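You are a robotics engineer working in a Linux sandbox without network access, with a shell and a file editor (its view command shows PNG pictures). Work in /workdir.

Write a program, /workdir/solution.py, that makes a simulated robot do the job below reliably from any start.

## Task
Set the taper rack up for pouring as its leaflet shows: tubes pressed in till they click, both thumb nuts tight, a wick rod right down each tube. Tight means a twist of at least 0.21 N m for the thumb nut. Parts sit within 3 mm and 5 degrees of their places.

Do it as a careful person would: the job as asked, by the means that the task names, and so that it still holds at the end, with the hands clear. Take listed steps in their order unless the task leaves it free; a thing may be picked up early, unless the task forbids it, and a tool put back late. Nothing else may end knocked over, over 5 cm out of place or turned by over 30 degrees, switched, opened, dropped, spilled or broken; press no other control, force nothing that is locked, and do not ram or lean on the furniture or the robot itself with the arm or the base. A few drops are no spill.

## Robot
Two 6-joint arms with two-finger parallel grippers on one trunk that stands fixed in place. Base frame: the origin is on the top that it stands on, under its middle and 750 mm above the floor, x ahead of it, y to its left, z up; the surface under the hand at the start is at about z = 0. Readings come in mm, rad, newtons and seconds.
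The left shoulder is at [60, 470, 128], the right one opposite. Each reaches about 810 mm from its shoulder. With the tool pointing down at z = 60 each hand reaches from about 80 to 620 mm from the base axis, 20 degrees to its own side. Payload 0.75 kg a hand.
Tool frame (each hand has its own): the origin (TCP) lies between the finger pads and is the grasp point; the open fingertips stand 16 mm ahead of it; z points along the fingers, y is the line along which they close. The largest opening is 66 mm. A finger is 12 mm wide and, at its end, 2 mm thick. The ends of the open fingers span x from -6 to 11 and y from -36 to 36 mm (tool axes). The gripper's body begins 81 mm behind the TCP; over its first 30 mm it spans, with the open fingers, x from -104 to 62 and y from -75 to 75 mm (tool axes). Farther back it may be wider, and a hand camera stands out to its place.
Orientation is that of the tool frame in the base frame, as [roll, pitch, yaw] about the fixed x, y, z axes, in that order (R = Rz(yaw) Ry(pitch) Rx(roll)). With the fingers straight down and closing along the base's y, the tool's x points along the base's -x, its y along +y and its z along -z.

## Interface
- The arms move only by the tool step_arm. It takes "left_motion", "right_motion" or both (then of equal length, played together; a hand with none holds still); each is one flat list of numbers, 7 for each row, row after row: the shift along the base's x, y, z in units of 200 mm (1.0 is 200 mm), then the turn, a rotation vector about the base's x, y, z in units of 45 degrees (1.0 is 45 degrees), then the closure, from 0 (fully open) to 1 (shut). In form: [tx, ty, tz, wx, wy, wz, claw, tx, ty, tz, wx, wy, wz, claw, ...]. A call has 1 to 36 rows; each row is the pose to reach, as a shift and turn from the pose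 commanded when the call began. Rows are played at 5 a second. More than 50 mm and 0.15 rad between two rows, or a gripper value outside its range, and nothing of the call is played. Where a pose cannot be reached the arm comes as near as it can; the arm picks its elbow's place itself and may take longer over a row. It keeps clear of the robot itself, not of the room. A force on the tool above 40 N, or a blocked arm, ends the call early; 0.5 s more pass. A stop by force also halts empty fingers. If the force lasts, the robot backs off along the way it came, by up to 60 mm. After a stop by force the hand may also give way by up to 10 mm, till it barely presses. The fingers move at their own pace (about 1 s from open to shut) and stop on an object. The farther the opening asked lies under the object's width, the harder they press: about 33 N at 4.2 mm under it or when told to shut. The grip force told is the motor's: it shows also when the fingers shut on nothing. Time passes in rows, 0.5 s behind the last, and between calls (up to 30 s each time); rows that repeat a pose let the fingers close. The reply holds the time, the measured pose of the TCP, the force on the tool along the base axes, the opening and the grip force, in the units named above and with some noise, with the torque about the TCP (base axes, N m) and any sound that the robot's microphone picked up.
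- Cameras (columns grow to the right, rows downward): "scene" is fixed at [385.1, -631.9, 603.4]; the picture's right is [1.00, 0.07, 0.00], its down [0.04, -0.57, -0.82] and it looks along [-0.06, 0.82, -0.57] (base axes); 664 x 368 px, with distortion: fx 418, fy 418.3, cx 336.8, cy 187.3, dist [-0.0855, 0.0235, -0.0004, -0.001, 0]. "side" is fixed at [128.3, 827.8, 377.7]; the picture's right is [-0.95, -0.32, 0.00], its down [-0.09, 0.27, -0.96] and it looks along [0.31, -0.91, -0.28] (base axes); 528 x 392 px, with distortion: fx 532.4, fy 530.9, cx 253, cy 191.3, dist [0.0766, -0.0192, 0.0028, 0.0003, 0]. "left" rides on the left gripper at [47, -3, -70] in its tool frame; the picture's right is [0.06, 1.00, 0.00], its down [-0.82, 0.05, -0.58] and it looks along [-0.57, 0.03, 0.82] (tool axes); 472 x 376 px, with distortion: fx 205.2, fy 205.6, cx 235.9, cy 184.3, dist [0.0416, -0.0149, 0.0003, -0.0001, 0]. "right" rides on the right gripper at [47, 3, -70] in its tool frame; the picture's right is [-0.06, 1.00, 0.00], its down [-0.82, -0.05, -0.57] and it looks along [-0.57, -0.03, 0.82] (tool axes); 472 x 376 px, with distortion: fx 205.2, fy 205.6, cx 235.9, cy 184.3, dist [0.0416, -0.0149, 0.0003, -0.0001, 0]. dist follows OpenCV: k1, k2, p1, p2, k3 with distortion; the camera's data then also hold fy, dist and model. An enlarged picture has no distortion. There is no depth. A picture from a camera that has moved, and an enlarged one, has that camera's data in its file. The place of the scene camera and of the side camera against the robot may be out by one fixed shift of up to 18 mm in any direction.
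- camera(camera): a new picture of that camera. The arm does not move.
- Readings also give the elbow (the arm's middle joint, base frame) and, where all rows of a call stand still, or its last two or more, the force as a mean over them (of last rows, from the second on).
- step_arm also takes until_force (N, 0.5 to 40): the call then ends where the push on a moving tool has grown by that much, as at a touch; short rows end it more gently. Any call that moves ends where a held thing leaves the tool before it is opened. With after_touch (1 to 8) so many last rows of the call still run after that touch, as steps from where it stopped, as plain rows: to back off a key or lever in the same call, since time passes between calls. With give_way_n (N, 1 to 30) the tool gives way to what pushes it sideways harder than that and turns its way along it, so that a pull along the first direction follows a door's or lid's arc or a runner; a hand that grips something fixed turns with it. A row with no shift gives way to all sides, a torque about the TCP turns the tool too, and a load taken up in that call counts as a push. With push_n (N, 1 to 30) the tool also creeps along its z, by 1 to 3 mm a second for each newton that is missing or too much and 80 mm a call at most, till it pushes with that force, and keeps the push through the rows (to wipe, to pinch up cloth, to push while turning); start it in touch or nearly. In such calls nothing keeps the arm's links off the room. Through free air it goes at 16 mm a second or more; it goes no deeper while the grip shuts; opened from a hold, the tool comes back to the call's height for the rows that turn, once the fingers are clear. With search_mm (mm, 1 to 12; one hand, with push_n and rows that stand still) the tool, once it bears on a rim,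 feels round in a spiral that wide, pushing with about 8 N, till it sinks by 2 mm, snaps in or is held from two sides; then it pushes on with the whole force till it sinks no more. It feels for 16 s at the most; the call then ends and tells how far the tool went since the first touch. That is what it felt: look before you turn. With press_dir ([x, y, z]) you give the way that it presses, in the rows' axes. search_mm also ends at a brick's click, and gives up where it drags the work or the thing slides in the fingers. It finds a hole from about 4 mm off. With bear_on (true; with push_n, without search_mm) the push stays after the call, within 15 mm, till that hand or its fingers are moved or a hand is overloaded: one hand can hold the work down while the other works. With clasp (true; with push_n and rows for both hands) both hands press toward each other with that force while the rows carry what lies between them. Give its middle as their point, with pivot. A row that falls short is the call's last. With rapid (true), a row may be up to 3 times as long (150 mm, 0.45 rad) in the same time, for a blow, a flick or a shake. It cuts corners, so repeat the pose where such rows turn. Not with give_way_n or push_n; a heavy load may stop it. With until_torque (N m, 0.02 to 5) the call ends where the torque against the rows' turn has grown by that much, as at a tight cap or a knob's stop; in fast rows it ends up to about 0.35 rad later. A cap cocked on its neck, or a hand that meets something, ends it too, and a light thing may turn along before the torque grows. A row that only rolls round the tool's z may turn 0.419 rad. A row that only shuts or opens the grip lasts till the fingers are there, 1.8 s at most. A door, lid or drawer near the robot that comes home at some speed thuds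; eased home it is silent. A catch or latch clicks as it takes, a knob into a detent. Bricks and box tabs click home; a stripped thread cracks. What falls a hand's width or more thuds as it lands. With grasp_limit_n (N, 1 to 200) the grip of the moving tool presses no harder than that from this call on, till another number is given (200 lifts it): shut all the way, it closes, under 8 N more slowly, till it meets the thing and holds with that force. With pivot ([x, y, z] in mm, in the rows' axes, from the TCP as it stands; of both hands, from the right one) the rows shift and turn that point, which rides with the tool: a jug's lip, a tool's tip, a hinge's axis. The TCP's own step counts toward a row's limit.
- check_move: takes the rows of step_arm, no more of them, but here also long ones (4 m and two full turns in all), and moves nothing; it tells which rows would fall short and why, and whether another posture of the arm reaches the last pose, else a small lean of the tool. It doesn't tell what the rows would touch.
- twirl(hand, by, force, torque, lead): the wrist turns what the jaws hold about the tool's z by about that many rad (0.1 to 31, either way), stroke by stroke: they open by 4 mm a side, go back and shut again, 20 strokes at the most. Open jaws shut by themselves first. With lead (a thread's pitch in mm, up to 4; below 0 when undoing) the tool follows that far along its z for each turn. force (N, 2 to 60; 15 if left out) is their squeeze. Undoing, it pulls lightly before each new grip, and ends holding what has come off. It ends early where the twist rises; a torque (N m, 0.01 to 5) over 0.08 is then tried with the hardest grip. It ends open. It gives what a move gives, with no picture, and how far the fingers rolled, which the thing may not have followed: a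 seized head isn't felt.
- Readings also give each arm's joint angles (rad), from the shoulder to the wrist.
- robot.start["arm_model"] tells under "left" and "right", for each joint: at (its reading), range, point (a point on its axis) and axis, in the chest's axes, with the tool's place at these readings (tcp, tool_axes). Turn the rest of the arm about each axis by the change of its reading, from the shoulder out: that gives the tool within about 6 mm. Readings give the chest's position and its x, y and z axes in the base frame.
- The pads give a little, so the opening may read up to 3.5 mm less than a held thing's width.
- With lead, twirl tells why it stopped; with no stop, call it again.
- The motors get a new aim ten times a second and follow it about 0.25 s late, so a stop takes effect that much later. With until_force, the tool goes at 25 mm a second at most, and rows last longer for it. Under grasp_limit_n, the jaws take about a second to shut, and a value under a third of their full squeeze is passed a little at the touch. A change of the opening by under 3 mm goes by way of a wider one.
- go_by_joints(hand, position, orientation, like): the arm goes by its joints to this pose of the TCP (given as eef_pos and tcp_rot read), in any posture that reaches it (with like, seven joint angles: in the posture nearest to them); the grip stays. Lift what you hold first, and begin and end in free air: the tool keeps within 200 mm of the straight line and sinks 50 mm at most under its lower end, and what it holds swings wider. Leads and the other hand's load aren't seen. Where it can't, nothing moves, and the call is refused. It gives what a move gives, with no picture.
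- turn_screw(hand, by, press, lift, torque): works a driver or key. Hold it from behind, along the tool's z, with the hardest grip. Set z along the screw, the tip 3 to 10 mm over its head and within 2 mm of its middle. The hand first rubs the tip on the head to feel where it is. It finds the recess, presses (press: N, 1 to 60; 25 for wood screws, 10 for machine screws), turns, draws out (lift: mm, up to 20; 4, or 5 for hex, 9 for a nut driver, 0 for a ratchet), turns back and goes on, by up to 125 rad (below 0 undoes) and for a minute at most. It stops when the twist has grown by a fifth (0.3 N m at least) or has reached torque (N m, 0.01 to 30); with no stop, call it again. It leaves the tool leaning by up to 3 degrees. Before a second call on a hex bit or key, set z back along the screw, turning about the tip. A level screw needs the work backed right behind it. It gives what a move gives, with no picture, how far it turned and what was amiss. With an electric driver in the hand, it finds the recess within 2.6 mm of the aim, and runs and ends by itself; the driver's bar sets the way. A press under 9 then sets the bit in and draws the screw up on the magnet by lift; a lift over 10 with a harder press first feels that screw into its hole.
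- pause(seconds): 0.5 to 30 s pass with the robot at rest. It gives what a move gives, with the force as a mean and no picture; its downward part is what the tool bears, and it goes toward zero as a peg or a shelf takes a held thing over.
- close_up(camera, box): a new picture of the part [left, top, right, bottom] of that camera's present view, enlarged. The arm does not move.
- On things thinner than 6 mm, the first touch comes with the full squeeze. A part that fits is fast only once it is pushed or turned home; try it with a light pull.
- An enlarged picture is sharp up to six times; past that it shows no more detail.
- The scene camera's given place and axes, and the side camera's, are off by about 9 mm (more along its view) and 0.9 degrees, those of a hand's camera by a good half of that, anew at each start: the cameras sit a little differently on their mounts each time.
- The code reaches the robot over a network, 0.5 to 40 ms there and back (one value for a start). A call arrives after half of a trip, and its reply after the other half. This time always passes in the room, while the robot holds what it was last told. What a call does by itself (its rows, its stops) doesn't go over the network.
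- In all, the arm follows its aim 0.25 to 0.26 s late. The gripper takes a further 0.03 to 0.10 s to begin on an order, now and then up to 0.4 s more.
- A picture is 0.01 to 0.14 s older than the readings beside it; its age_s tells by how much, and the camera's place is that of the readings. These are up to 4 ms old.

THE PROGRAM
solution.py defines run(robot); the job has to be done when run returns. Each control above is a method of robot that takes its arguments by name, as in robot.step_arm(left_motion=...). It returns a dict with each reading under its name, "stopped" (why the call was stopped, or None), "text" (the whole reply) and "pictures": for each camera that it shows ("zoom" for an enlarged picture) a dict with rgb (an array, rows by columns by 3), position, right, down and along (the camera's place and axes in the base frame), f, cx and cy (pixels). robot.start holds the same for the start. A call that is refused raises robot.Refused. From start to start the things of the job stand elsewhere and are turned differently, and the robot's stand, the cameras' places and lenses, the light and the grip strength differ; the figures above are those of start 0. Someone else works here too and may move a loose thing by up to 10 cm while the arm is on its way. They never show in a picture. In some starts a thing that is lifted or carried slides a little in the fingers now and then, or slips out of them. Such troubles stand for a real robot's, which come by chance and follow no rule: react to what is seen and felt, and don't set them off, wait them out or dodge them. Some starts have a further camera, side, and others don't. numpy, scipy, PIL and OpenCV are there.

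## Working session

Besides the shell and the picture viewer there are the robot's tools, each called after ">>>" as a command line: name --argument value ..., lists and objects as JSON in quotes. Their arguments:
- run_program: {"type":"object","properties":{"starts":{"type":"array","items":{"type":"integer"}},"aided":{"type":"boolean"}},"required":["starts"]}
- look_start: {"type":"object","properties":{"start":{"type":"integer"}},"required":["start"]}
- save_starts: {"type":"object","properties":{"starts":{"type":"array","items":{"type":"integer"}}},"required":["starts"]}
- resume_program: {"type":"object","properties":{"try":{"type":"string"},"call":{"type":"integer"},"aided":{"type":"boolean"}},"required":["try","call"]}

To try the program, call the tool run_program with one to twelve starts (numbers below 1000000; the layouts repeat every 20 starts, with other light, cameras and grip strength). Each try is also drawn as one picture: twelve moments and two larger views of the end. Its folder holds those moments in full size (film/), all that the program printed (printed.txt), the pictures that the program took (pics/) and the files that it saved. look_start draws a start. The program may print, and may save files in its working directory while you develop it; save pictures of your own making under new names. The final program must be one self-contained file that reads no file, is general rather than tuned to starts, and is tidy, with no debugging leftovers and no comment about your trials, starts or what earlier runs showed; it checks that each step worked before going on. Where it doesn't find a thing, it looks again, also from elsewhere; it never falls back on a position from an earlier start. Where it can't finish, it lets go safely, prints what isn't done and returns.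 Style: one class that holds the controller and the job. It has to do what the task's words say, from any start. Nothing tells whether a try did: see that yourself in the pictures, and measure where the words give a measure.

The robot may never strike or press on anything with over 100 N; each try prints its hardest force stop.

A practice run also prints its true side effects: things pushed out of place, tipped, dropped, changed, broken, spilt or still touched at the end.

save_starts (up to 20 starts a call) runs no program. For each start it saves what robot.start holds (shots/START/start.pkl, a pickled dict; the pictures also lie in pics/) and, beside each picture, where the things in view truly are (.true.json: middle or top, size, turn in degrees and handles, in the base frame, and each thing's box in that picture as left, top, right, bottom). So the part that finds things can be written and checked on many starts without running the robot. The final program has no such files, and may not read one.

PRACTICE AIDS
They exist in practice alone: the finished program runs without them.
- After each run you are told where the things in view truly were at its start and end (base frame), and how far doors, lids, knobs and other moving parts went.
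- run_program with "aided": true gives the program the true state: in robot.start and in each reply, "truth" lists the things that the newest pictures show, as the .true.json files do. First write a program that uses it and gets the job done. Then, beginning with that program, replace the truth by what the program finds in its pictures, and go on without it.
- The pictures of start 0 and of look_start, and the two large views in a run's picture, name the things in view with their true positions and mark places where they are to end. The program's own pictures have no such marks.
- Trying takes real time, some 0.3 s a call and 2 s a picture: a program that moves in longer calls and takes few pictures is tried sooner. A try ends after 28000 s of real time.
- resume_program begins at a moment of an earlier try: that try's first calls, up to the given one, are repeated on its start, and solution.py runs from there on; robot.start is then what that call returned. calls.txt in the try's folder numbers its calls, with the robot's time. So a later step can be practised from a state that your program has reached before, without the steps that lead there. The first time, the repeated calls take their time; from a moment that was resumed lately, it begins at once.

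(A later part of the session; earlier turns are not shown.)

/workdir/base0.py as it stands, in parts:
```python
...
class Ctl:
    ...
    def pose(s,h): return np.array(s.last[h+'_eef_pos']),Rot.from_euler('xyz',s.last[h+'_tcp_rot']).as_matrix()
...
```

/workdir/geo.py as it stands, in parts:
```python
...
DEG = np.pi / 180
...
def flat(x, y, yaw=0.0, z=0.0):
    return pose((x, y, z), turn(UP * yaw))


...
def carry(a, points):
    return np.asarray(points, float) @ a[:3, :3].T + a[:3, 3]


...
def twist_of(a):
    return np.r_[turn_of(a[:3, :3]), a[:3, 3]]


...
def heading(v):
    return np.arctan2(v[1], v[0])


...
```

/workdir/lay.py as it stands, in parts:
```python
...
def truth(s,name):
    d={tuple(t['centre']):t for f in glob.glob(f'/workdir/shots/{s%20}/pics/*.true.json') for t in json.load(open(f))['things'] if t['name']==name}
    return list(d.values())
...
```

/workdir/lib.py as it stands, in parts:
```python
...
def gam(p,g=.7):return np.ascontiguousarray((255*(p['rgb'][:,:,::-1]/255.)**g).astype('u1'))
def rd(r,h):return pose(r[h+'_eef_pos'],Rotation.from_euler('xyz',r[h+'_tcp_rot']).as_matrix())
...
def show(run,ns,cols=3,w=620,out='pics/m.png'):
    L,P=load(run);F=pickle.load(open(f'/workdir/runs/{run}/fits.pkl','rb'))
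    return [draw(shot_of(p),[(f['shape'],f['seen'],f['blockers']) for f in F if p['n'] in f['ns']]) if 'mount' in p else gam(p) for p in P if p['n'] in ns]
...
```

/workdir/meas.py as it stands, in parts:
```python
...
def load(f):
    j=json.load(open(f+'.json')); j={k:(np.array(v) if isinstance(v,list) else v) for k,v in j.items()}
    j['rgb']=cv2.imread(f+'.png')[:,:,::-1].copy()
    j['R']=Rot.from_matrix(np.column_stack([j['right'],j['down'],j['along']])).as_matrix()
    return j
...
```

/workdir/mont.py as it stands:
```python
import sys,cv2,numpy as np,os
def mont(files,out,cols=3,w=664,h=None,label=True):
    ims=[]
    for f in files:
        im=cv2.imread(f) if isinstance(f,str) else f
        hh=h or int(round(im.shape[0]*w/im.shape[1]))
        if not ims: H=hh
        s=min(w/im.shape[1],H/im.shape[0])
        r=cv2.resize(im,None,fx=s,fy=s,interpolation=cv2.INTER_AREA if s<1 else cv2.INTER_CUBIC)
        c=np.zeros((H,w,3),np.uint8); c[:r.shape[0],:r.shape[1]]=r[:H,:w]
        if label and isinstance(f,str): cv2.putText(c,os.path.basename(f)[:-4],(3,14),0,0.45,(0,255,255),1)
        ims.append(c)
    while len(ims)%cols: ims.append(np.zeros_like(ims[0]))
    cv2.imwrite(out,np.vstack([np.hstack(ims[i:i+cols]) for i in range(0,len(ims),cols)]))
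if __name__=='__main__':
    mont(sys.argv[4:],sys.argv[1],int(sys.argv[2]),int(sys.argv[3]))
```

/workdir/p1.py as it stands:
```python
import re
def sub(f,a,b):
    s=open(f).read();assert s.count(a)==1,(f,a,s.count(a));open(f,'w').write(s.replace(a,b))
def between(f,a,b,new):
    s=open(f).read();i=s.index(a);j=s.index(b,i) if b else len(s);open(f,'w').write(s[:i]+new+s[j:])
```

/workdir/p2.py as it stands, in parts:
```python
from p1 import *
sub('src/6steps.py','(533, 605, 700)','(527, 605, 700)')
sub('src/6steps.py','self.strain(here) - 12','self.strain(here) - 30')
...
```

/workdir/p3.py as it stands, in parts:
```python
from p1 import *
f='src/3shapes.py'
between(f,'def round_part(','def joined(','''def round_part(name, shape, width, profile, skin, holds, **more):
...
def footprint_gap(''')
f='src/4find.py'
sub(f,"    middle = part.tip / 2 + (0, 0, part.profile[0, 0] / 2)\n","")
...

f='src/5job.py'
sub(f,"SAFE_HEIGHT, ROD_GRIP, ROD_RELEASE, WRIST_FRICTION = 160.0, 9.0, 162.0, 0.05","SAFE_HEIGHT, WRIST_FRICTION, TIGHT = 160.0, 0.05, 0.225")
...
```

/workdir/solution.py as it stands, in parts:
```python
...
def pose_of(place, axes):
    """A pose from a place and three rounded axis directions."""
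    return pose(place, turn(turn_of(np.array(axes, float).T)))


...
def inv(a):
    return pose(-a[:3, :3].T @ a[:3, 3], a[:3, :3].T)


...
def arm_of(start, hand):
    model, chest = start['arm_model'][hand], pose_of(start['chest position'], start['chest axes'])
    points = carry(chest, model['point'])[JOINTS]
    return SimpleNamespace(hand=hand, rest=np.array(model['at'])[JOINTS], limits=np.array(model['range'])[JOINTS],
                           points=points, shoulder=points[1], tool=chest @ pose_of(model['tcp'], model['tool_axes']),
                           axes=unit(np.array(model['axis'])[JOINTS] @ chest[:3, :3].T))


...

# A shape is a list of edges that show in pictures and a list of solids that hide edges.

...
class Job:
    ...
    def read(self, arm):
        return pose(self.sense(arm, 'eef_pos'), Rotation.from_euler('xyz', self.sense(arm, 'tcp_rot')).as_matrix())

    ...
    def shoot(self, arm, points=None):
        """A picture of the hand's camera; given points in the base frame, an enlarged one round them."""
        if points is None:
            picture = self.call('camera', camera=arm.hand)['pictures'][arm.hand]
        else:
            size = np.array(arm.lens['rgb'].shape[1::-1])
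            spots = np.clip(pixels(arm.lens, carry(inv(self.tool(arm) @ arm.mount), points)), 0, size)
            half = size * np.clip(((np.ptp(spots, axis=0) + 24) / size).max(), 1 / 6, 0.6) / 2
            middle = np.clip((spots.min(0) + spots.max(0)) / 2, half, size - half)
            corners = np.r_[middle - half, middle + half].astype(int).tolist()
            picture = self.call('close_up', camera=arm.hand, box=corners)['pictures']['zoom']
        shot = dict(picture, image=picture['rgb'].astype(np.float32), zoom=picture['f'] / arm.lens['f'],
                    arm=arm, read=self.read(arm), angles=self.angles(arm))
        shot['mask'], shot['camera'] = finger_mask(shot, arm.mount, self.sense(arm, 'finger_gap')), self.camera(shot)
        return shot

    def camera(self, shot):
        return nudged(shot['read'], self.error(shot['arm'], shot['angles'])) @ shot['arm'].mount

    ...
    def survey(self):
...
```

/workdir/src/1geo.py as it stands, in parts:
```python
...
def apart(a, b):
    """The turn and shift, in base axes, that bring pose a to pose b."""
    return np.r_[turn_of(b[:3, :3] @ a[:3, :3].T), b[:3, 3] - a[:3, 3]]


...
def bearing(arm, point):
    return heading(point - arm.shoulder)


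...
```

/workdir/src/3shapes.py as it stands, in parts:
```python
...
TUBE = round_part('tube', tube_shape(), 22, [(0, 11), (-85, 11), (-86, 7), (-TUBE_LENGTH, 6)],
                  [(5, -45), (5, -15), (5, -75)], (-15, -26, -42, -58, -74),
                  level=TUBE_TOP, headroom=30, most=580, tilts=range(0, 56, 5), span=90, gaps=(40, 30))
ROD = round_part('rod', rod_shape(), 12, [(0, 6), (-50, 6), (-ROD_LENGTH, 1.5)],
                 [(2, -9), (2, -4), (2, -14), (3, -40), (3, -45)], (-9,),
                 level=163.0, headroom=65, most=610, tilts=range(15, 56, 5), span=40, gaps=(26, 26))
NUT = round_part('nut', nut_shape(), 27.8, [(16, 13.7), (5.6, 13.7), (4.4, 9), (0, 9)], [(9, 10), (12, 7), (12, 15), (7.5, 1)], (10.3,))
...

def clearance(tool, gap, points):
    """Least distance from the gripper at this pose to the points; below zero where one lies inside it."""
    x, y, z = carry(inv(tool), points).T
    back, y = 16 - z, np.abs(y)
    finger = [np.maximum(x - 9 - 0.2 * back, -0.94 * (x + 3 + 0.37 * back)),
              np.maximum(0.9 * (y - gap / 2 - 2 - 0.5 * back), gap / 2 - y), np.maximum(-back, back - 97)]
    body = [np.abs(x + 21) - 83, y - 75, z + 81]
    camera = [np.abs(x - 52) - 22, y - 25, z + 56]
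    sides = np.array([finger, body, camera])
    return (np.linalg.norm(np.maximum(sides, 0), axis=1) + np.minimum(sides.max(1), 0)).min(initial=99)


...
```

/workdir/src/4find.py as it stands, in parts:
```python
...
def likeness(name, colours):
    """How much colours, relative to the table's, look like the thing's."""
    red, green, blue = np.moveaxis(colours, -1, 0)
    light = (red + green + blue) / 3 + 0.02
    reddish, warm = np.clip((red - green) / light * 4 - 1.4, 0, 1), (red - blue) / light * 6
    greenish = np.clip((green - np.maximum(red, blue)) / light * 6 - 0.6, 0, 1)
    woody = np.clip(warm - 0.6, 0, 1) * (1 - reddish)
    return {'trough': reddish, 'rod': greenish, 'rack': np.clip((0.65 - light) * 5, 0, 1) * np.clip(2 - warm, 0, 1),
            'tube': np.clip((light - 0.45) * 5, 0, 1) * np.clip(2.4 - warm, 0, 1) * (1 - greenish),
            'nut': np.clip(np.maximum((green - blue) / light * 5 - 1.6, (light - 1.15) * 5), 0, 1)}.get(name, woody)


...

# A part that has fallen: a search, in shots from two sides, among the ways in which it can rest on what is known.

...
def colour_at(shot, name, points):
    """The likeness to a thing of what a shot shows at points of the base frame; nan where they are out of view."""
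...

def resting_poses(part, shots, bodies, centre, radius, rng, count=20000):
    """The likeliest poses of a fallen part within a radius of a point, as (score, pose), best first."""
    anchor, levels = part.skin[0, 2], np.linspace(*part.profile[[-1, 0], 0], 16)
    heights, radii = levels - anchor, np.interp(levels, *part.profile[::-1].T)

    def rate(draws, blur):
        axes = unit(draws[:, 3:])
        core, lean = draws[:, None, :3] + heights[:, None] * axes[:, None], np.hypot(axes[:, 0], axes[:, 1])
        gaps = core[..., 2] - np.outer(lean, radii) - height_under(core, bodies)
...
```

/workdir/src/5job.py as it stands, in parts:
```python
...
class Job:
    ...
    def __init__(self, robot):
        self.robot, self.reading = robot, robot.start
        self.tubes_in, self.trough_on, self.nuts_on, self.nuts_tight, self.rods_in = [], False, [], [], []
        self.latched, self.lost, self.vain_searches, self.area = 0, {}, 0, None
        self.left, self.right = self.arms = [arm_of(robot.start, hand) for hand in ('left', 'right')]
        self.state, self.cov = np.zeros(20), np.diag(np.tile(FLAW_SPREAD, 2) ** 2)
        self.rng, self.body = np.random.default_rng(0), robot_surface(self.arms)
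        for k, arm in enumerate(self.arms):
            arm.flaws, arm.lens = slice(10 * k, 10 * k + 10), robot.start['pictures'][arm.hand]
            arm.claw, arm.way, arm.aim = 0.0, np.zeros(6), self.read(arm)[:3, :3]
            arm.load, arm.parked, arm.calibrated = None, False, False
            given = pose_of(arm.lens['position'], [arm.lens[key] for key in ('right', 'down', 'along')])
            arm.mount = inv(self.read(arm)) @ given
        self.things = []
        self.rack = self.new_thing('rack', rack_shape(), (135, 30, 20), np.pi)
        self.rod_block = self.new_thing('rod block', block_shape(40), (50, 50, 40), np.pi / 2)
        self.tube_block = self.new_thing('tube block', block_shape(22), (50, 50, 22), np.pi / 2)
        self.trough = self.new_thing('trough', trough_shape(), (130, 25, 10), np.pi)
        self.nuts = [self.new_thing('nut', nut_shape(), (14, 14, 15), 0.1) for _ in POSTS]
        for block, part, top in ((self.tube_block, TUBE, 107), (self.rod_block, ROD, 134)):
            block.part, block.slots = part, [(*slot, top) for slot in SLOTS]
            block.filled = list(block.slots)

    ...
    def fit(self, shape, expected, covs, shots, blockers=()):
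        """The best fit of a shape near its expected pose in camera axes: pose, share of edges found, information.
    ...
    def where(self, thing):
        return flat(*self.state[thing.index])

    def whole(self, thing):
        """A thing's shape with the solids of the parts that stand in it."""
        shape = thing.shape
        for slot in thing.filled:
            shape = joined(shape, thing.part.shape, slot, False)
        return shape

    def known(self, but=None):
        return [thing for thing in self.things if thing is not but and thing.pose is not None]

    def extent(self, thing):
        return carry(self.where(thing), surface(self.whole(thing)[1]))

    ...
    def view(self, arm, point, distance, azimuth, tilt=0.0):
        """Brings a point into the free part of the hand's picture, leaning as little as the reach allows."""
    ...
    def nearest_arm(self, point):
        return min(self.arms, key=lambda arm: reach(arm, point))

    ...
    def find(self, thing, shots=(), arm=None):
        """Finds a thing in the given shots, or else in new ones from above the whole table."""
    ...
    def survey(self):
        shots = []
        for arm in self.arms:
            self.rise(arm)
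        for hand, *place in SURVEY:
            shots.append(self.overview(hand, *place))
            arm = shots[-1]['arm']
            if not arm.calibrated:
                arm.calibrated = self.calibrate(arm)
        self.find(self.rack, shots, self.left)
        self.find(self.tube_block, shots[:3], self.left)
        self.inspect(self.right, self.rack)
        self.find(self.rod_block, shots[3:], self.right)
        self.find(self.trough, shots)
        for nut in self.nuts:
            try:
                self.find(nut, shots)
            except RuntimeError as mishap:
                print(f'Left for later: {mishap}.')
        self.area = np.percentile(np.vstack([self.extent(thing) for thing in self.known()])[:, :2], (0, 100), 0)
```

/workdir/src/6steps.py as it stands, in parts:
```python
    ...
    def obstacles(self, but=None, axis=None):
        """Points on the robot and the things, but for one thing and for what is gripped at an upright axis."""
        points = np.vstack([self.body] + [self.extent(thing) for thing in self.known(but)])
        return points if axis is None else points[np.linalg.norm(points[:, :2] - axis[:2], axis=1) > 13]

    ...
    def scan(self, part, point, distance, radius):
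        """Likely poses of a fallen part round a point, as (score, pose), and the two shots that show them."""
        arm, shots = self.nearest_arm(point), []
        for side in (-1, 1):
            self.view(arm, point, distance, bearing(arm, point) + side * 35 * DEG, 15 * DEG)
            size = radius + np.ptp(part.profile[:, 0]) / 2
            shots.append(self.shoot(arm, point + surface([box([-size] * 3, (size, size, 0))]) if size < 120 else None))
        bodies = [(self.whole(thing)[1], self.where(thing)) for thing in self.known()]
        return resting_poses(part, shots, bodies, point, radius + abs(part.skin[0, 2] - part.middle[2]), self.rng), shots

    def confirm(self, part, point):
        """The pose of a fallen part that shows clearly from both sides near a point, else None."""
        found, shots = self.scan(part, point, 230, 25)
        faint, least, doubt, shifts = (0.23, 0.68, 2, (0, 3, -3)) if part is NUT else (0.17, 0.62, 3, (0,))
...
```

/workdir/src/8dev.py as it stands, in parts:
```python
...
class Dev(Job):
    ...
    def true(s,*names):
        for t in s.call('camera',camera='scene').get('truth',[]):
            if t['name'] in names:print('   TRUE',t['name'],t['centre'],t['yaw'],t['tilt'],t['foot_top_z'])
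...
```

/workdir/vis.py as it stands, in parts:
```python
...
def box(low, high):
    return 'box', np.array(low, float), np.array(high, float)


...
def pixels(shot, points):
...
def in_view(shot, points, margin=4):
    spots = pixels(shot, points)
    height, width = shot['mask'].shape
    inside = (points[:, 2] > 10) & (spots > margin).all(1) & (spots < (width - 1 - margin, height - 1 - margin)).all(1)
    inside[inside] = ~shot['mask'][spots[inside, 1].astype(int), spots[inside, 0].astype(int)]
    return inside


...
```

View /workdir/pics/m.png

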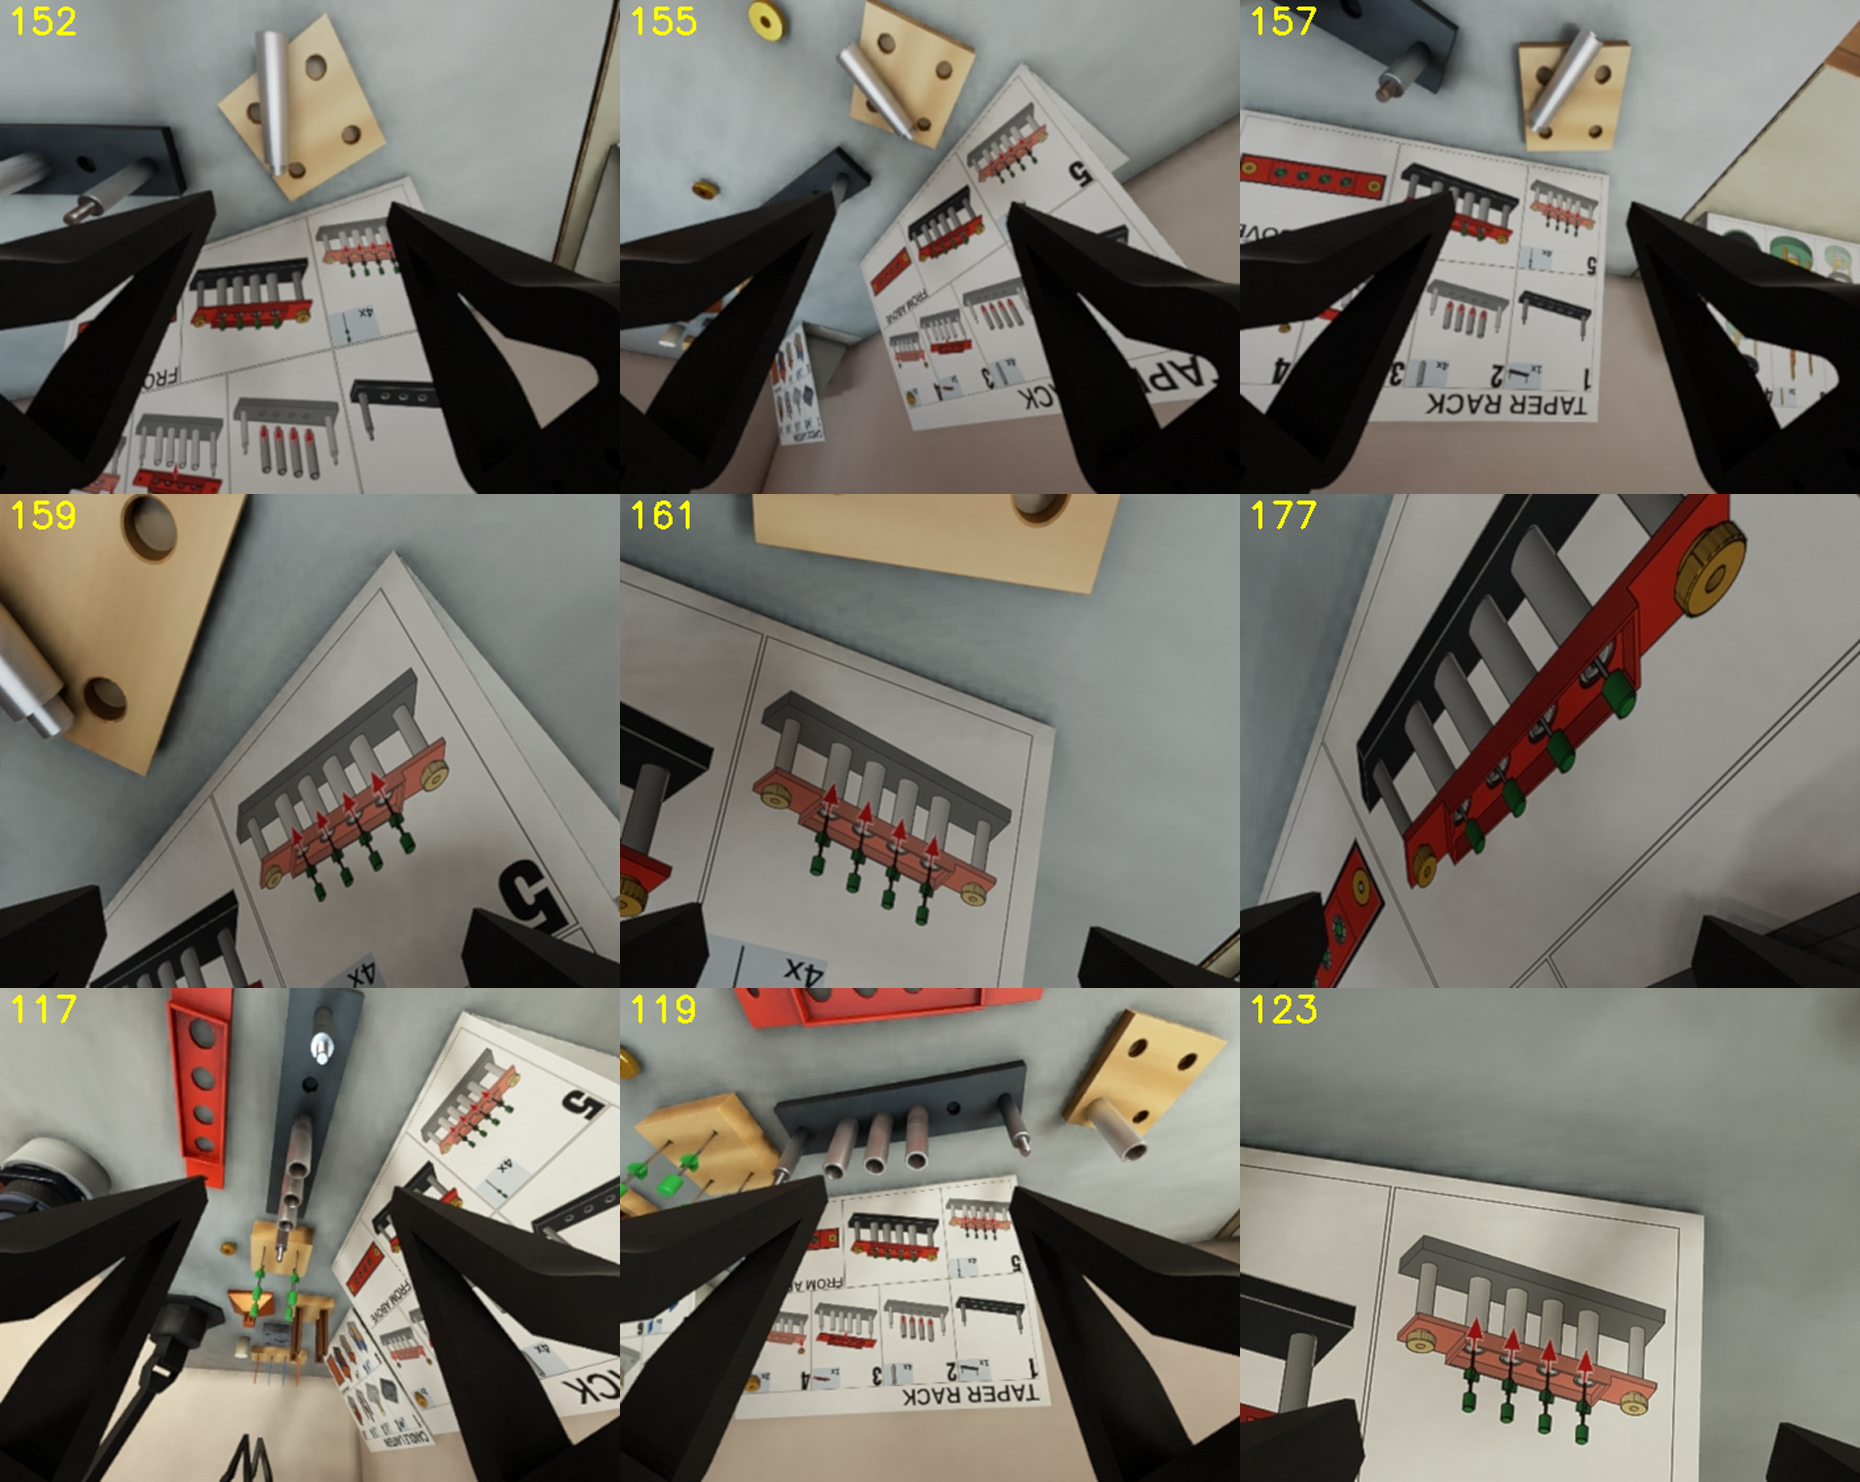

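```bash
cd /workdir && export OMP_NUM_THREADS=1 OPENBLAS_NUM_THREADS=1 && cat lay.py; python3 -c "
from lay import *
for s in range(20):
    print(s,[(t['centre'],t.get('size'),t['yaw']) for t in truth(s,'taper rack leaflet')],[(t['centre'],t.get('size'),t['yaw']) for n in('candle lantern leaflet','lantern leaflet') for t in truth(s,n)])
print(truth(0,'taper rack leaflet'))
d=json.load(open('shots/0/pics/000_side.true.json'));print([(t['name'],t['centre'],t['size']) for t in (d if isinstance(d,list) else d['things']) if 'lantern' in t['name'] or 'block' in t['name']])
"; ls runs/*/pics.pkl | wc -l; nproc; free -g
```

```text
from lib import *
def truth(s,name):
    d={tuple(t['centre']):t for f in glob.glob(f'/workdir/shots/{s%20}/pics/*.true.json') for t in json.load(open(f))['things'] if t['name']==name}
    return list(d.values())
if __name__=='__main__':
  SL,SR=np.array([60,470]),np.array([60,-470]);D=lambda p,S:np.linalg.norm(np.array(p)[...,:2]-S,axis=-1).round().astype(int)
  ims=[]
  for s in range(20):
    r=truth(s,'rack base')[0];W=flat(*r['centre'][:2],wrap(r['yaw']*DEG-1.3,np.pi)+1.3)
    P=carry(W,[(x,0,0) for x in(-115,-60,60,115)]);N=[t['centre'] for t in truth(s,'thumb nut')];Rr=[t['centre'] for t in truth(s,'wick rod')];T=truth(s,'pouring trough')
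    print(s,'yaw',round(heading(W[:3,0])/DEG),'L',D(P,SL),'R',D(P,SR),'nuts',[(int(D(n,SL)),int(D(n,SR))) for n in N],'rods L',D(Rr,SL).max(),'R',D(Rr,SR).max(),'trough',[(int(D(t['centre'],SL)),int(D(t['centre'],SR))) for t in T])
    im=np.full((400,330,3),255,'u1');px=lambda p:np.round((np.array(p)[...,:2]*(1,-1)+(0,480))/2).astype('i4')
    for nm,c in(('rack base',(0,0,0)),('pouring trough',(0,0,255)),('tube block',(0,140,200)),('rod block',(0,160,0)),('thumb nut',(200,0,200)),('taper rack leaflet',(150,150,150))):
        for t in truth(s,nm):cv2.polylines(im,[px(carry(flat(*t['centre'][:2],t['yaw']*DEG),np.array([(1,1,0),(1,-1,0),(-1,-1,0),(-1,1,0)])*t['size']/2))],True,c,2)
    for S in(SL,SR):cv2.circle(im,tuple(px(S).tolist()),280,(255,150,0),1)
    cv2.putText(im,str(s),(3,390),0,.7,(0,0,0),2);ims.append(im)
  mont(ims,'pics/m.png',7,280)
0 [([630.0, 198.0, 133.0], [420.0, 193.0, 265.0], -87.0)] []
1 [([640.0, 67.0, 133.0], [420.0, 193.0, 265.0], -91.0)] []
2 [([631.0, 34.0, 133.0], [420.0, 193.0, 265.0], -86.0)] []
3 [([637.0, 57.0, 133.0], [420.0, 193.0, 265.0], -92.0)] []
4 [([612.0, -32.0, 133.0], [420.0, 193.0, 265.0], -92.0)] []
5 [] []
6 [([624.0, 182.0, 133.0], [420.0, 193.0, 265.0], -91.0)] []
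7 [([647.0, 87.0, 133.0], [420.0, 193.0, 265.0], -90.0)] []
8 [([642.0, 25.0, 133.0], [420.0, 193.0, 265.0], -91.0)] []
9 [([581.0, 40.0, 133.0], [420.0, 193.0, 265.0], -93.0)] []
10 [([606.0, 22.0, 133.0], [420.0, 193.0, 265.0], -91.0)] []
11 [] []
12 [([641.0, 3.0, 133.0], [420.0, 193.0, 265.0], -88.0)] []
13 [([589.0, 120.0, 133.0], [420.0, 193.0, 265.0], -90.0)] []
14 [([633.0, 90.0, 133.0], [420.0, 193.0, 265.0], -92.0)] []
15 [] []
16 [] []
17 [([623.0, -38.0, 133.0], [420.0, 193.0, 265.0], -95.0)] []
18 [] []
19 [([599.0, 37.0, 133.0], [420.0, 193.0, 265.0], -90.0)] []
[{'name': 'taper rack leaflet', 'centre': [630.0, 198.0, 133.0], 'size': [420.0, 193.0, 265.0], 'yaw': -87.0, 'tilt': 0, 'foot_top_z': [0.0, 265.0], 'box': [-7, 168, 295, 378]}]
[('tube block', [444.0, 321.0, 11.0], [100.0, 100.0, 22.0]), ('rod block', [415.0, -202.0, 20.0], [100.0, 100.0, 40.0]), ('lantern post', [410.0, -380.0, 69.0], [18.0, 18.0, 119.0])]
69
1
               total        used        free      shared  buff/cache   available
Mem:               3           0           2           0           0           3
Swap:              0           0           0
```

```bash
cd /workdir && export OMP_NUM_THREADS=1 OPENBLAS_NUM_THREADS=1 && cat > replay.py <<'EOF'
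# replays a logged run's replies into that run's own program, up to call n; returns the Job's attributes
from lib import *
import io,contextlib,os
class End(BaseException):pass
def replay(run,stop):
    """stop(job,n,name) -> True ends the replay before call n"""
    L,P=load(run);P={p['n']:p for p in P};L={l['n']:l for l in L}
    G={};exec(compile(open(f'runs/{run}/solution.py').read(),'sol','exec'),G)
    start=dict(L[0]['r']);start['pictures']={}
    clean=lambda p:{k:v for k,v in p.items() if k not in('hand','n','tag','r','mount','camera')}
    for h in('left','right'):
        p=next(p for p in P.values() if p['hand']==h and 'dist' in p)
        T=rd(start,h)@inv(rd(p['r'],h))@pose_of(p['position'],[p[k] for k in('right','down','along')])
        start['pictures'][h]=dict(clean(p),position=T[:3,3],right=T[:3,0],down=T[:3,1],along=T[:3,2])
    class R:
        Refused=ValueError;n=0
        def __getattr__(s,name):
            def f(**kw):
                s.n+=1
                if stop(j,s.n,name):raise End
                l=L[s.n];assert l['name']==name,(s.n,name,l['name'])
                r=dict(l['r'])
                if s.n in P:r['pictures']={('zoom' if name=='close_up' else kw.get('camera')):clean(P[s.n])}
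                return r
            return f
    r=R();r.start=start;j=G['Job'](r);j.shots=[];sh=j.shoot
    def shoot(*a):
        s=sh(*a);s['n']=r.n;j.shots.append(s);return s
    j.shoot=shoot
    try:
        with contextlib.redirect_stdout(io.StringIO()):j.run()
    except End:pass
    return j
if __name__=='__main__':
    for run in sys.argv[1:]:
        t=time.time()
        try:j=replay(run,lambda j,n,name:j.area is not None)
        except Exception as e:print(run,repr(e));continue
        S=[{k:v for k,v in dict(s,camera=j.camera(s),hand=s['arm'].hand).items() if k not in('arm','image','field')} for s in j.shots if 'dist' in s]
        pickle.dump(dict(shots=S,things={t.name+str(k):j.state[t.index] for k,t in enumerate(j.things)}),open(f'runs/{run}/survey.pkl','wb'));print(run,len(S),'%.0f s'%(time.time()-t),flush=True)
EOF
python3 replay.py $(ls -d runs/031* runs/025* runs/024* runs/030_start2 runs/020_start1| cut -d/ -f2 | grep -v "031_start29\|025_start19")
```

```text
020_start1 13 5 s
024_start5 FileNotFoundError(2, 'No such file or directory')
024_start8 13 6 s
025_start14 14 5 s
025_start18 14 6 s
025_start46 13 5 s
025_start50 13 5 s
025_start52 13 5 s
030_start2 13 6 s
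031_start20 15 6 s
031_start22 16 7 sbash:  1871 Killed                     python3 replay.py $(ls -d runs/031* runs/025* runs/024* runs/030_start2 runs/020_start1 | cut -d/ -f2 | grep -v "031_start29\|025_start19")
```

```bash
cd /workdir && export OMP_NUM_THREADS=1 OPENBLAS_NUM_THREADS=1 && for r in 23 24 25 27 28 38 39 66 72; do python3 replay.py 031_start$r; done; cat > w6.py <<'EOF'
from lay import *
ims=[]
for run in('031_start20','031_start39','031_start72','025_start14'):
    D=pickle.load(open(f'runs/{run}/survey.pkl','rb'));t=truth(int(run.split('start')[1]),'taper rack leaflet')[0]
    W=flat(*t['centre'][:2],(t['yaw']+90)*DEG)@pose((-96.5,0,0))
    u,v=np.meshgrid(np.arange(260,-260,-1.),np.arange(340,-50,-1.));X=carry(W,np.c_[v.ravel()*.454,u.ravel(),v.ravel()*.891])
    S=sorted(D['shots'],key=lambda s:-in_view(s,carry(inv(s['camera']),X[::97])).mean())[:3]
    for s in S:
        im=cv2.remap(gam(s,.9),pixels(s,carry(inv(s['camera']),X)).reshape(*u.shape,2).astype('f4'),None,cv2.INTER_LINEAR)
        cv2.rectangle(im,(50,43),(470,340),(0,255,0),1);cv2.putText(im,str(s['n']),(5,25),0,.9,(0,255,255),2);ims.append(im)
mont(ims,'pics/m.png',3,520)
EOF
python3 w6.py
```

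```text
031_start23 17 8 s
031_start24 15 8 s
031_start25 16 8 s
031_start27 28 11 s
031_start28 15 8 s
031_start38 16 7 s
031_start39 17 8 s
031_start66 15 6 s
031_start72 15 7 s
```

View /workdir/pics/m.png

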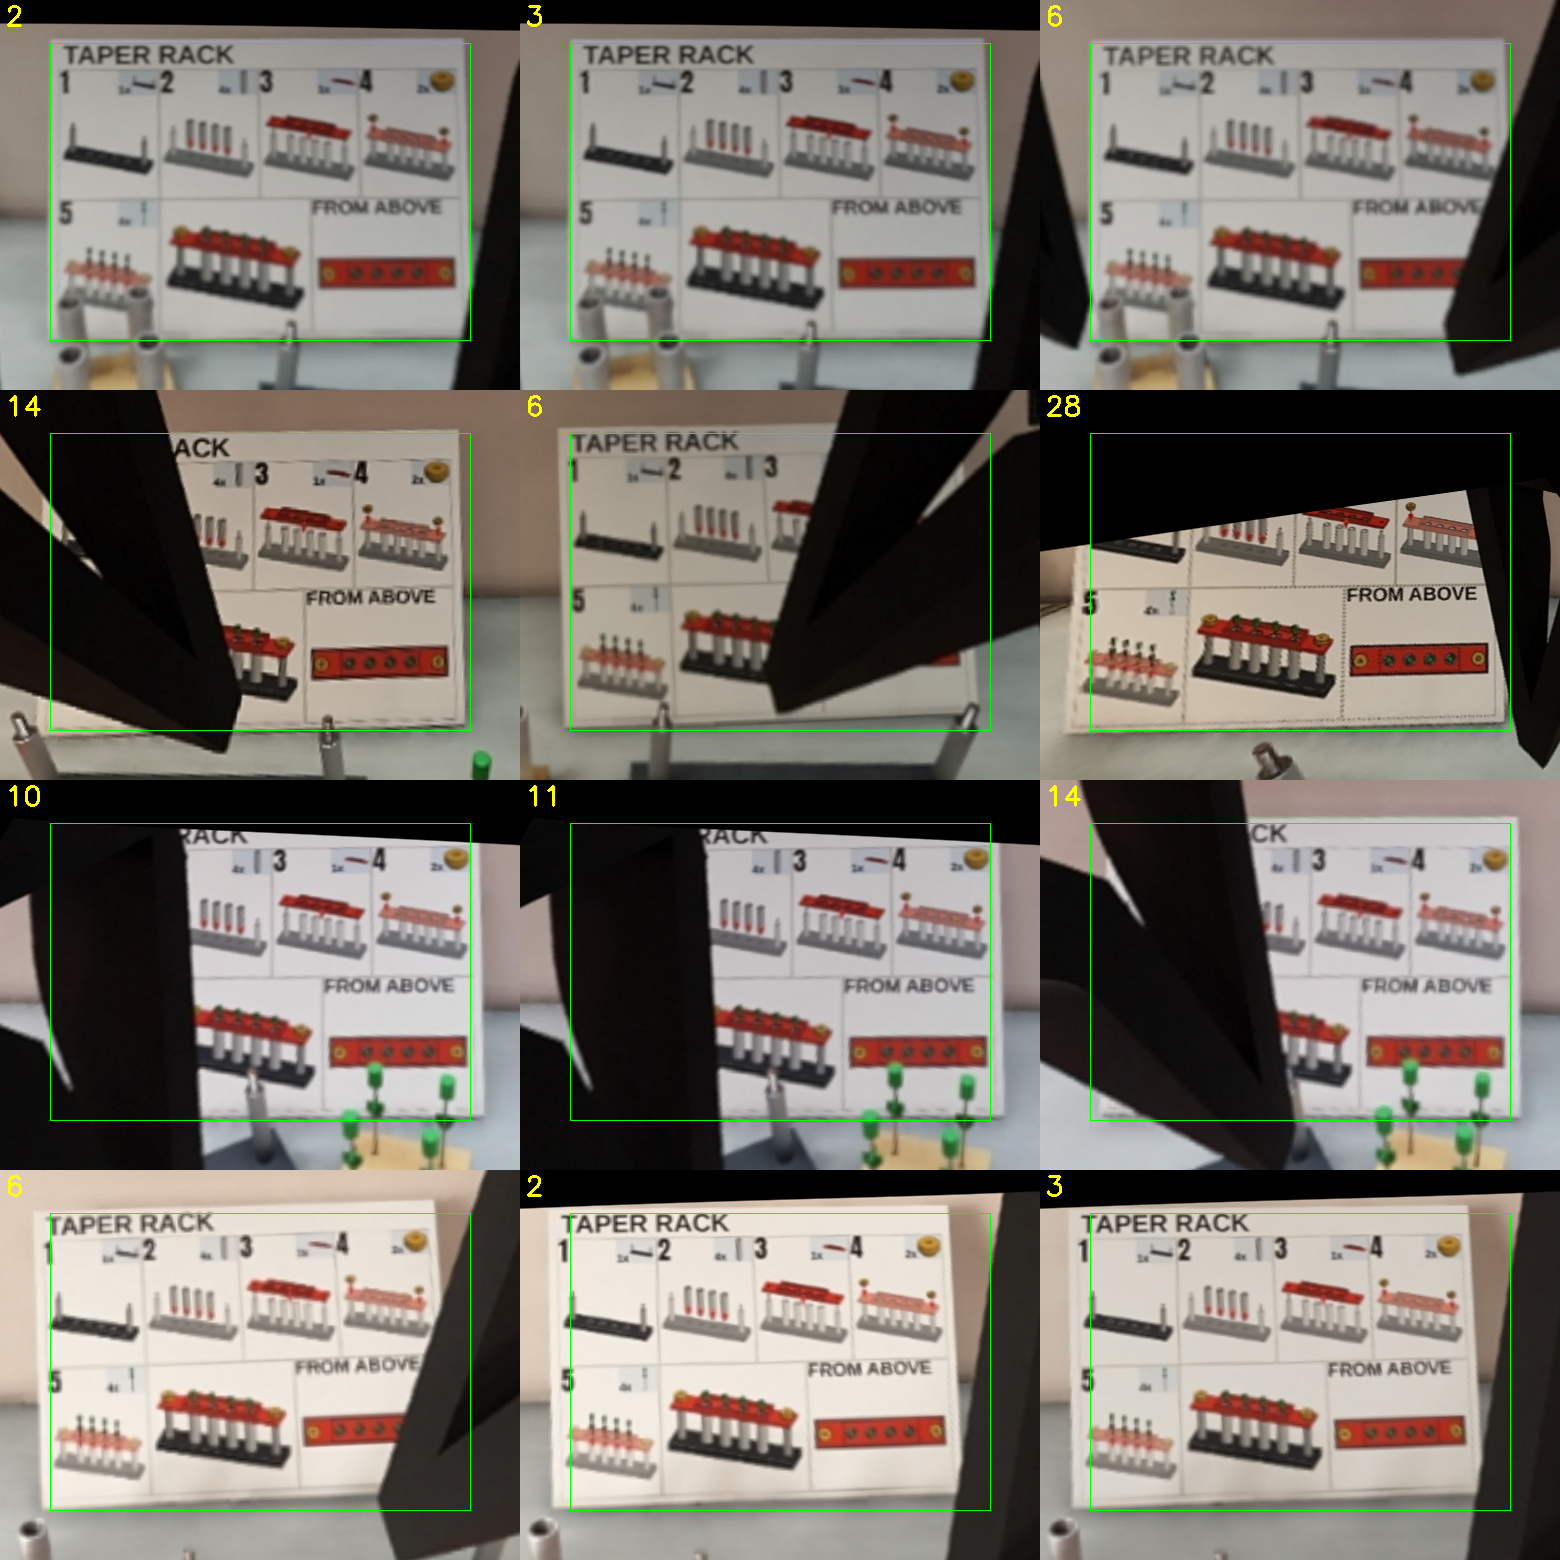

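```bash
cd /workdir && export OMP_NUM_THREADS=1 OPENBLAS_NUM_THREADS=1 && cat > p23.py <<'EOF'
from p1 import *
sub('src/3shapes.py',"def clearance(",'''def on_leaflet(spots):
    """Points of the leaning leaflet, from their place (to the left, up) on its sheet; the origin is amid its foot."""
    return np.asarray(spots) @ np.array([[0, 1, 0], [0.454, 0, 0.891]])


def clearance(''')
sub('src/4find.py',"# A part that has fallen:",'''def leaflet_pose(shots):
    """Where the leaflet stands, from the black and red bars in its drawings; None if it does not show."""
    bars = [((185, 184), (118, 173), -18, 0), ((-15, 217), (-85, 205), 19, 1), ((75, 98), (-28, 80), 23, 1),
            ((80, 58), (-32, 41), -21, 0), ((-68, 57), (-187, 57), -20, 1), ((-68, 73), (-187, 73), 20, 1)]
    ink = np.vstack([np.linspace(a, b, 5) for a, b, _, _ in bars])
    to_paper, red = np.repeat([bar[2:] for bar in bars], 5, 0).T
    spots = on_leaflet(np.array([ink, ink + np.outer(to_paper, (0, 1))]))

    def rate(places, yaw):
        total = 0
        for shot in shots:
            points = carry(flat(0, 0, yaw), spots)[:, None] + places[:, None]
            dark, blank = colour_at(shot, 'ink', points)
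            total += np.nan_to_num((dark - blank) * (1 - np.abs(colour_at(shot, 'trough', points[0]) - red))).mean(1)
        return total.max() / len(shots), places[total.argmax()], yaw

    place, yaw = np.array([530, 50, 0]), 0
    for depth, width, swing in ((160, 360, 12), (20, 30, 4)):
        places = place + list(itertools.product(np.linspace(-depth, depth, 33), np.linspace(-width, width, 41), [0]))
        score, place, yaw = max((rate(places, yaw + off * DEG) for off in np.linspace(-swing, swing, 7)), key=lambda fit: fit[0])
    return flat(*place[:2], yaw) if score > 0.15 else None


# A part that has fallen:''')
sub('src/4find.py',"            'tube': np.clip(","            'ink': np.clip((0.8 - green) * 3, 0, 1),\n            'tube': np.clip(")
EOF
python3 p23.py; cat > w7.py <<'EOF'
from lay import *
import os
src=open('src/4find.py').read();i=src.index('def leaflet_pose');exec(src[i:src.index('# A part that has')].replace('if score > 0.15 else None',',score'))
for f in sorted(glob.glob('runs/*/survey.pkl')):
    s=int(f.split('start')[1].split('/')[0]);D=pickle.load(open(f,'rb'));S=D['shots'];t=truth(s,'taper rack leaflet')
    for x in S:x['image']=x['rgb'].astype('f4')
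    far=[x for k,x in enumerate(S) if x['camera'][2,3]>380 and (k==0 or x['n']!=S[k-1]['n']+1)][:6];near=[x for x in S if x['camera'][2,3]<380];near=[near[0],next(x for x in near if x['hand']=='right')]
    o=[]
    for sh in(far,near,far+near):
        t0=time.time();W,sc=leaflet_pose(sh)
        o+=['%.2f'%sc,(apart(flat(*t[0]['centre'][:2],(t[0]['yaw']+90)*DEG)@pose((-96.5,0,0)),W) if t else twist_of(W))[[3,4,2]]*(1,1,1/DEG)]
    print(f[5:-11],*[x if isinstance(x,str) else x.round() for x in o],'rack err',(D['things']['rack0'][:2]-truth(s,'rack base')[0]['centre'][:2]).round(),'%.1fs'%(time.time()-t0),flush=True)
EOF
python3 w7.py
```

```text
020_start1 0.65 [ 4. -1. -2.] 0.60 [ 1. -5. -2.] 0.63 [ 0. -4. -0.] rack err [-2. -2.] 0.6s
024_start8 0.54 [ 24. -16.  -2.] 0.68 [16. -2. -3.] 0.53 [ 22. -17.  -0.] rack err [ 7. -3.] 0.6s
025_start14 0.45 [ 7. 26. -3.] 0.73 [7. 0. 2.] 0.52 [12.  9.  1.] rack err [ 4. -2.] 0.5s
025_start18 0.49 [490. 137.  -1.] 0.68 [494. 143.  -1.] 0.55 [488. 136.   1.] rack err [ 3. -3.] 0.5s
025_start46 0.48 [  4. -18.   1.] 0.67 [  6. -11.  -4.] 0.53 [  6. -14.  -0.] rack err [-1. -4.] 0.5s
025_start50 0.51 [ 9. 20. -4.] 0.48 [14. 16. -2.] 0.49 [ 9. 20. -4.] rack err [7. 3.] 0.4s
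025_start52 0.52 [ 7. -1.  1.] 0.30 [-13.  17. -10.] 0.44 [ 7.  1. -2.] rack err [-4.  5.] 0.4s
030_start2 0.56 [-1.  2. -1.] 0.57 [ 5.  8. -3.] 0.55 [-1.  5. -1.] rack err [ 0. -5.] 0.4s
031_start20 0.60 [ 0. -5.  1.] 0.50 [11. -3. -3.] 0.56 [ 0. -5.  1.] rack err [-3. -1.] 0.6s
031_start22 0.51 [-2.  3. -1.] 0.48 [2. 5. 1.] 0.49 [-3.  3. -1.] rack err [-1. -6.] 0.5s
031_start23 0.62 [ 2.  2. -1.] 0.75 [ 1.  3. -2.] 0.65 [ 2.  2. -1.] rack err [-2. -7.] 0.6s
031_start24 0.48 [-1. 23.  1.] 0.52 [ 7. 17. -1.] 0.48 [-1. 19.  1.] rack err [-5.  6.] 0.6s
031_start25 0.43 [434.  23.  -5.] 0.55 [425.  38. -11.] 0.42 [432.  23.  -5.] rack err [-3. -1.] 0.6s
031_start27 0.64 [20. -4.  0.] 0.67 [11. -8.  1.] 0.61 [16. -7.  0.] rack err [6. 1.] 0.6s
031_start28 0.51 [ 22. -17.  -0.] 0.58 [12.  1. -6.] 0.50 [ 22. -17.  -0.] rack err [ 7. -3.] 0.6s
031_start38 0.50 [489. 132.   1.] 0.72 [486. 137.   1.] 0.55 [489. 134.   1.] rack err [ 3. -4.] 0.6s
031_start39 0.57 [6. 8. 0.] 0.60 [10. 12.  0.] 0.57 [ 8. 13.  0.] rack err [1. 2.] 0.6s
031_start66 0.47 [  1. -12.  -2.] 0.70 [ 9. -5. -3.] 0.52 [  1. -12.  -2.] rack err [-1. -4.] 0.6s
031_start72 0.52 [ 2. -7.  1.] 0.33 [-10.  16.  -9.] 0.47 [ 2. -7.  1.] rack err [-5.  4.] 0.6s
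```

```bash
cd /workdir && export OMP_NUM_THREADS=1 OPENBLAS_NUM_THREADS=1 && cat > p24.py <<'EOF'
from p1 import *
f='src/4find.py'
sub(f,'''def leaflet_pose(shots):
    """Where the leaflet stands, from the black and red bars in its drawings; None if it does not show."""''',
'''def leaflet_pose(shots, known=None):
    """Where the leaflet stands, from the black and red bars in its drawings; the known pose if they do not show."""''')
between(f,"    place, yaw = np.array([530","\n\n# A part that has",'''    place, yaw = (np.array([520, 0, 0]), 0) if known is None else (known[:3, 3], heading(known[:3, 0]))
    for depth, width, swing in [(160, 360, 12)] * (known is None) + [(28, 30, 4)]:
        places = place + list(itertools.product(np.linspace(-depth, depth, 33), np.linspace(-width, width, 41), [0]))
        score, place, yaw = max((rate(places, yaw + off * DEG) for off in np.linspace(-swing, swing, 7)), key=lambda fit: fit[0])
    return flat(*place[:2], yaw) if score > 0.25 else known
''')
f='src/6steps.py'
sub(f,'''        """Points on the robot and the things, but for one thing and for what is gripped at an upright axis."""
        points = np.vstack([self.body] + [self.extent(thing) for thing in self.known(but)])
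''','''        """Points on the robot, the leaflet and the things, but for one thing and for what is gripped at an upright axis."""
        points = np.vstack([self.body] + [self.extent(thing) for thing in self.known(but)])
        if self.leaflet is not None:
            sheet = on_leaflet(list(itertools.product(range(-210, 211, 12), range(0, 301, 10))))
            points = np.vstack([points, carry(self.leaflet, sheet)])
''')
sub(f,'''        bodies = [(self.whole(thing)[1], self.where(thing)) for thing in self.known()]
''','''        bodies = [(self.whole(thing)[1], self.where(thing)) for thing in self.known()]
        if size >= 120:
            self.leaflet = leaflet_pose(shots, self.leaflet)
        if self.leaflet is not None:
            bodies.append(([box((0, -215, 0), (300, 215, 265))], self.leaflet))
''')
sub(f,'''        arm, shots = self.nearest_arm(point), []
        for side in (-1, 1):
            self.view(arm, point, distance, bearing(arm, point) + side * 35 * DEG, 15 * DEG)
            size = radius + np.ptp(part.profile[:, 0]) / 2
''','''        arm, size, shots = self.nearest_arm(point), radius + np.ptp(part.profile[:, 0]) / 2, []
        for side in (-1, 1):
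            self.view(arm, point, distance, bearing(arm, point) + side * 35 * DEG, 15 * DEG)
''')
f='src/5job.py'
sub(f,"self.latched, self.lost, self.vain_searches, self.area = 0, {}, 0, None","self.latched, self.lost, self.vain_searches, self.area, self.leaflet = 0, {}, 0, None, None")
sub(f,"        self.find(self.rack, shots, self.left)\n","        self.leaflet = leaflet_pose(shots)\n        self.find(self.rack, shots, self.left)\n")
EOF
python3 p24.py; cat > w8.py <<'EOF'
# collects every scan of a run: shots, bodies, args
from replay import *
for run in sys.argv[1:]:
    out=[]
    import replay as R
    def stop(j,n,name):
        if not hasattr(j,'_p'):
            j._p=1;G=j.scan.__func__.__globals__;rp=G['resting_poses']
            def hook(part,shots,bodies,point,radius,rng):
                r=rp(part,shots,bodies,point,radius,rng)
                out.append(dict(part=part.name,shots=[{k:v for k,v in s.items() if k not in('arm','image','field','tube','nut','rod')} for s in shots],bodies=bodies,point=point,radius=radius,found=r));return r
            G['resting_poses']=hook
        del j.shots[:-2]
        return len(out)>=6
    try:replay(run,stop)
    except Exception as e:print(repr(e))
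    pickle.dump(out,open(f'runs/{run}/scans.pkl','wb'));print(run,len(out))
EOF
python3 w8.py 031_start20; python3 w8.py 031_start25
cat > w9.py <<'EOF'
from lay import *
for run in sys.argv[1:]:
    S=pickle.load(open(f'runs/{run}/survey.pkl','rb'))['shots']
    for x in S:x['image']=x['rgb'].astype('f4')
    W=leaflet_pose([x for x in S if x['camera'][2,3]>380]);print(run,twist_of(W)[[3,4,2]]*(1,1,57))
    for d in pickle.load(open(f'runs/{run}/scans.pkl','rb'))[:3]:
        for x in d['shots']:x['image']=x['rgb'].astype('f4')
        if d['radius']>100:W=leaflet_pose(d['shots'],W)
        part={'tube':TUBE,'rod':ROD,'nut':NUT}[d['part']];t=time.time()
        r=resting_poses(part,d['shots'],d['bodies']+[([box((0,-215,0),(300,215,265))],W)],d['point'],d['radius'],np.random.default_rng(0))
        print(twist_of(W)[[3,4,2]]*(1,1,57),d['point'],d['radius'],'%.0fs'%(time.time()-t),*['\n   %.2f %s %s'%(c,carry(w,part.middle).round(),w[:3,2]) for c,w in r[:4]])
EOF
python3 w9.py 031_start20 031_start25
```

```text
AssertionError((159, 'step_arm', 'close_up'))
031_start20 1
AssertionError((150, 'step_arm', 'camera'))
031_start25 2
031_start20 [534.75 187.5    3.98]
[538.25 193.5    2.65] [481.5  298.15   0.  ] 153.0 2s 
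   0.30 [424. 301.  34.] [-0.93  0.35 -0.07] 
   0.25 [425. 301.  30.] [ 0.99 -0.17  0.01] 
   0.25 [529. 346.  26.] [-0.09  0.9   0.42] 
   0.25 [464. 224.  10.] [-0.34  0.94 -0.  ]
031_start25 [435.25  24.    -5.31]
[421.25  34.5   -6.63] [317.55 129.5    0.  ] 153.0 2s 
   0.28 [307.  89. 117.] [ 0.14  0.98 -0.1 ] 
   0.24 [307.  76.  69.] [-0.03  0.14  0.99] 
   0.24 [351.  83.  10.] [0.1 1.  0. ] 
   0.23 [344.  15.  16.] [-0.07 -1.   -0.01]
[421.25  34.5   -6.63] [451.01 176.26  12.25] 28.0 1s 
   0.18 [422. 178.  17.] [-0.12 -0.99  0.04] 
   0.17 [425. 195.  17.] [-0.11 -0.99 -0.03] 
   0.17 [423. 183.  16.] [0.11 0.99 0.03] 
   0.16 [420. 155.  16.] [-0.11 -0.99  0.01]
```

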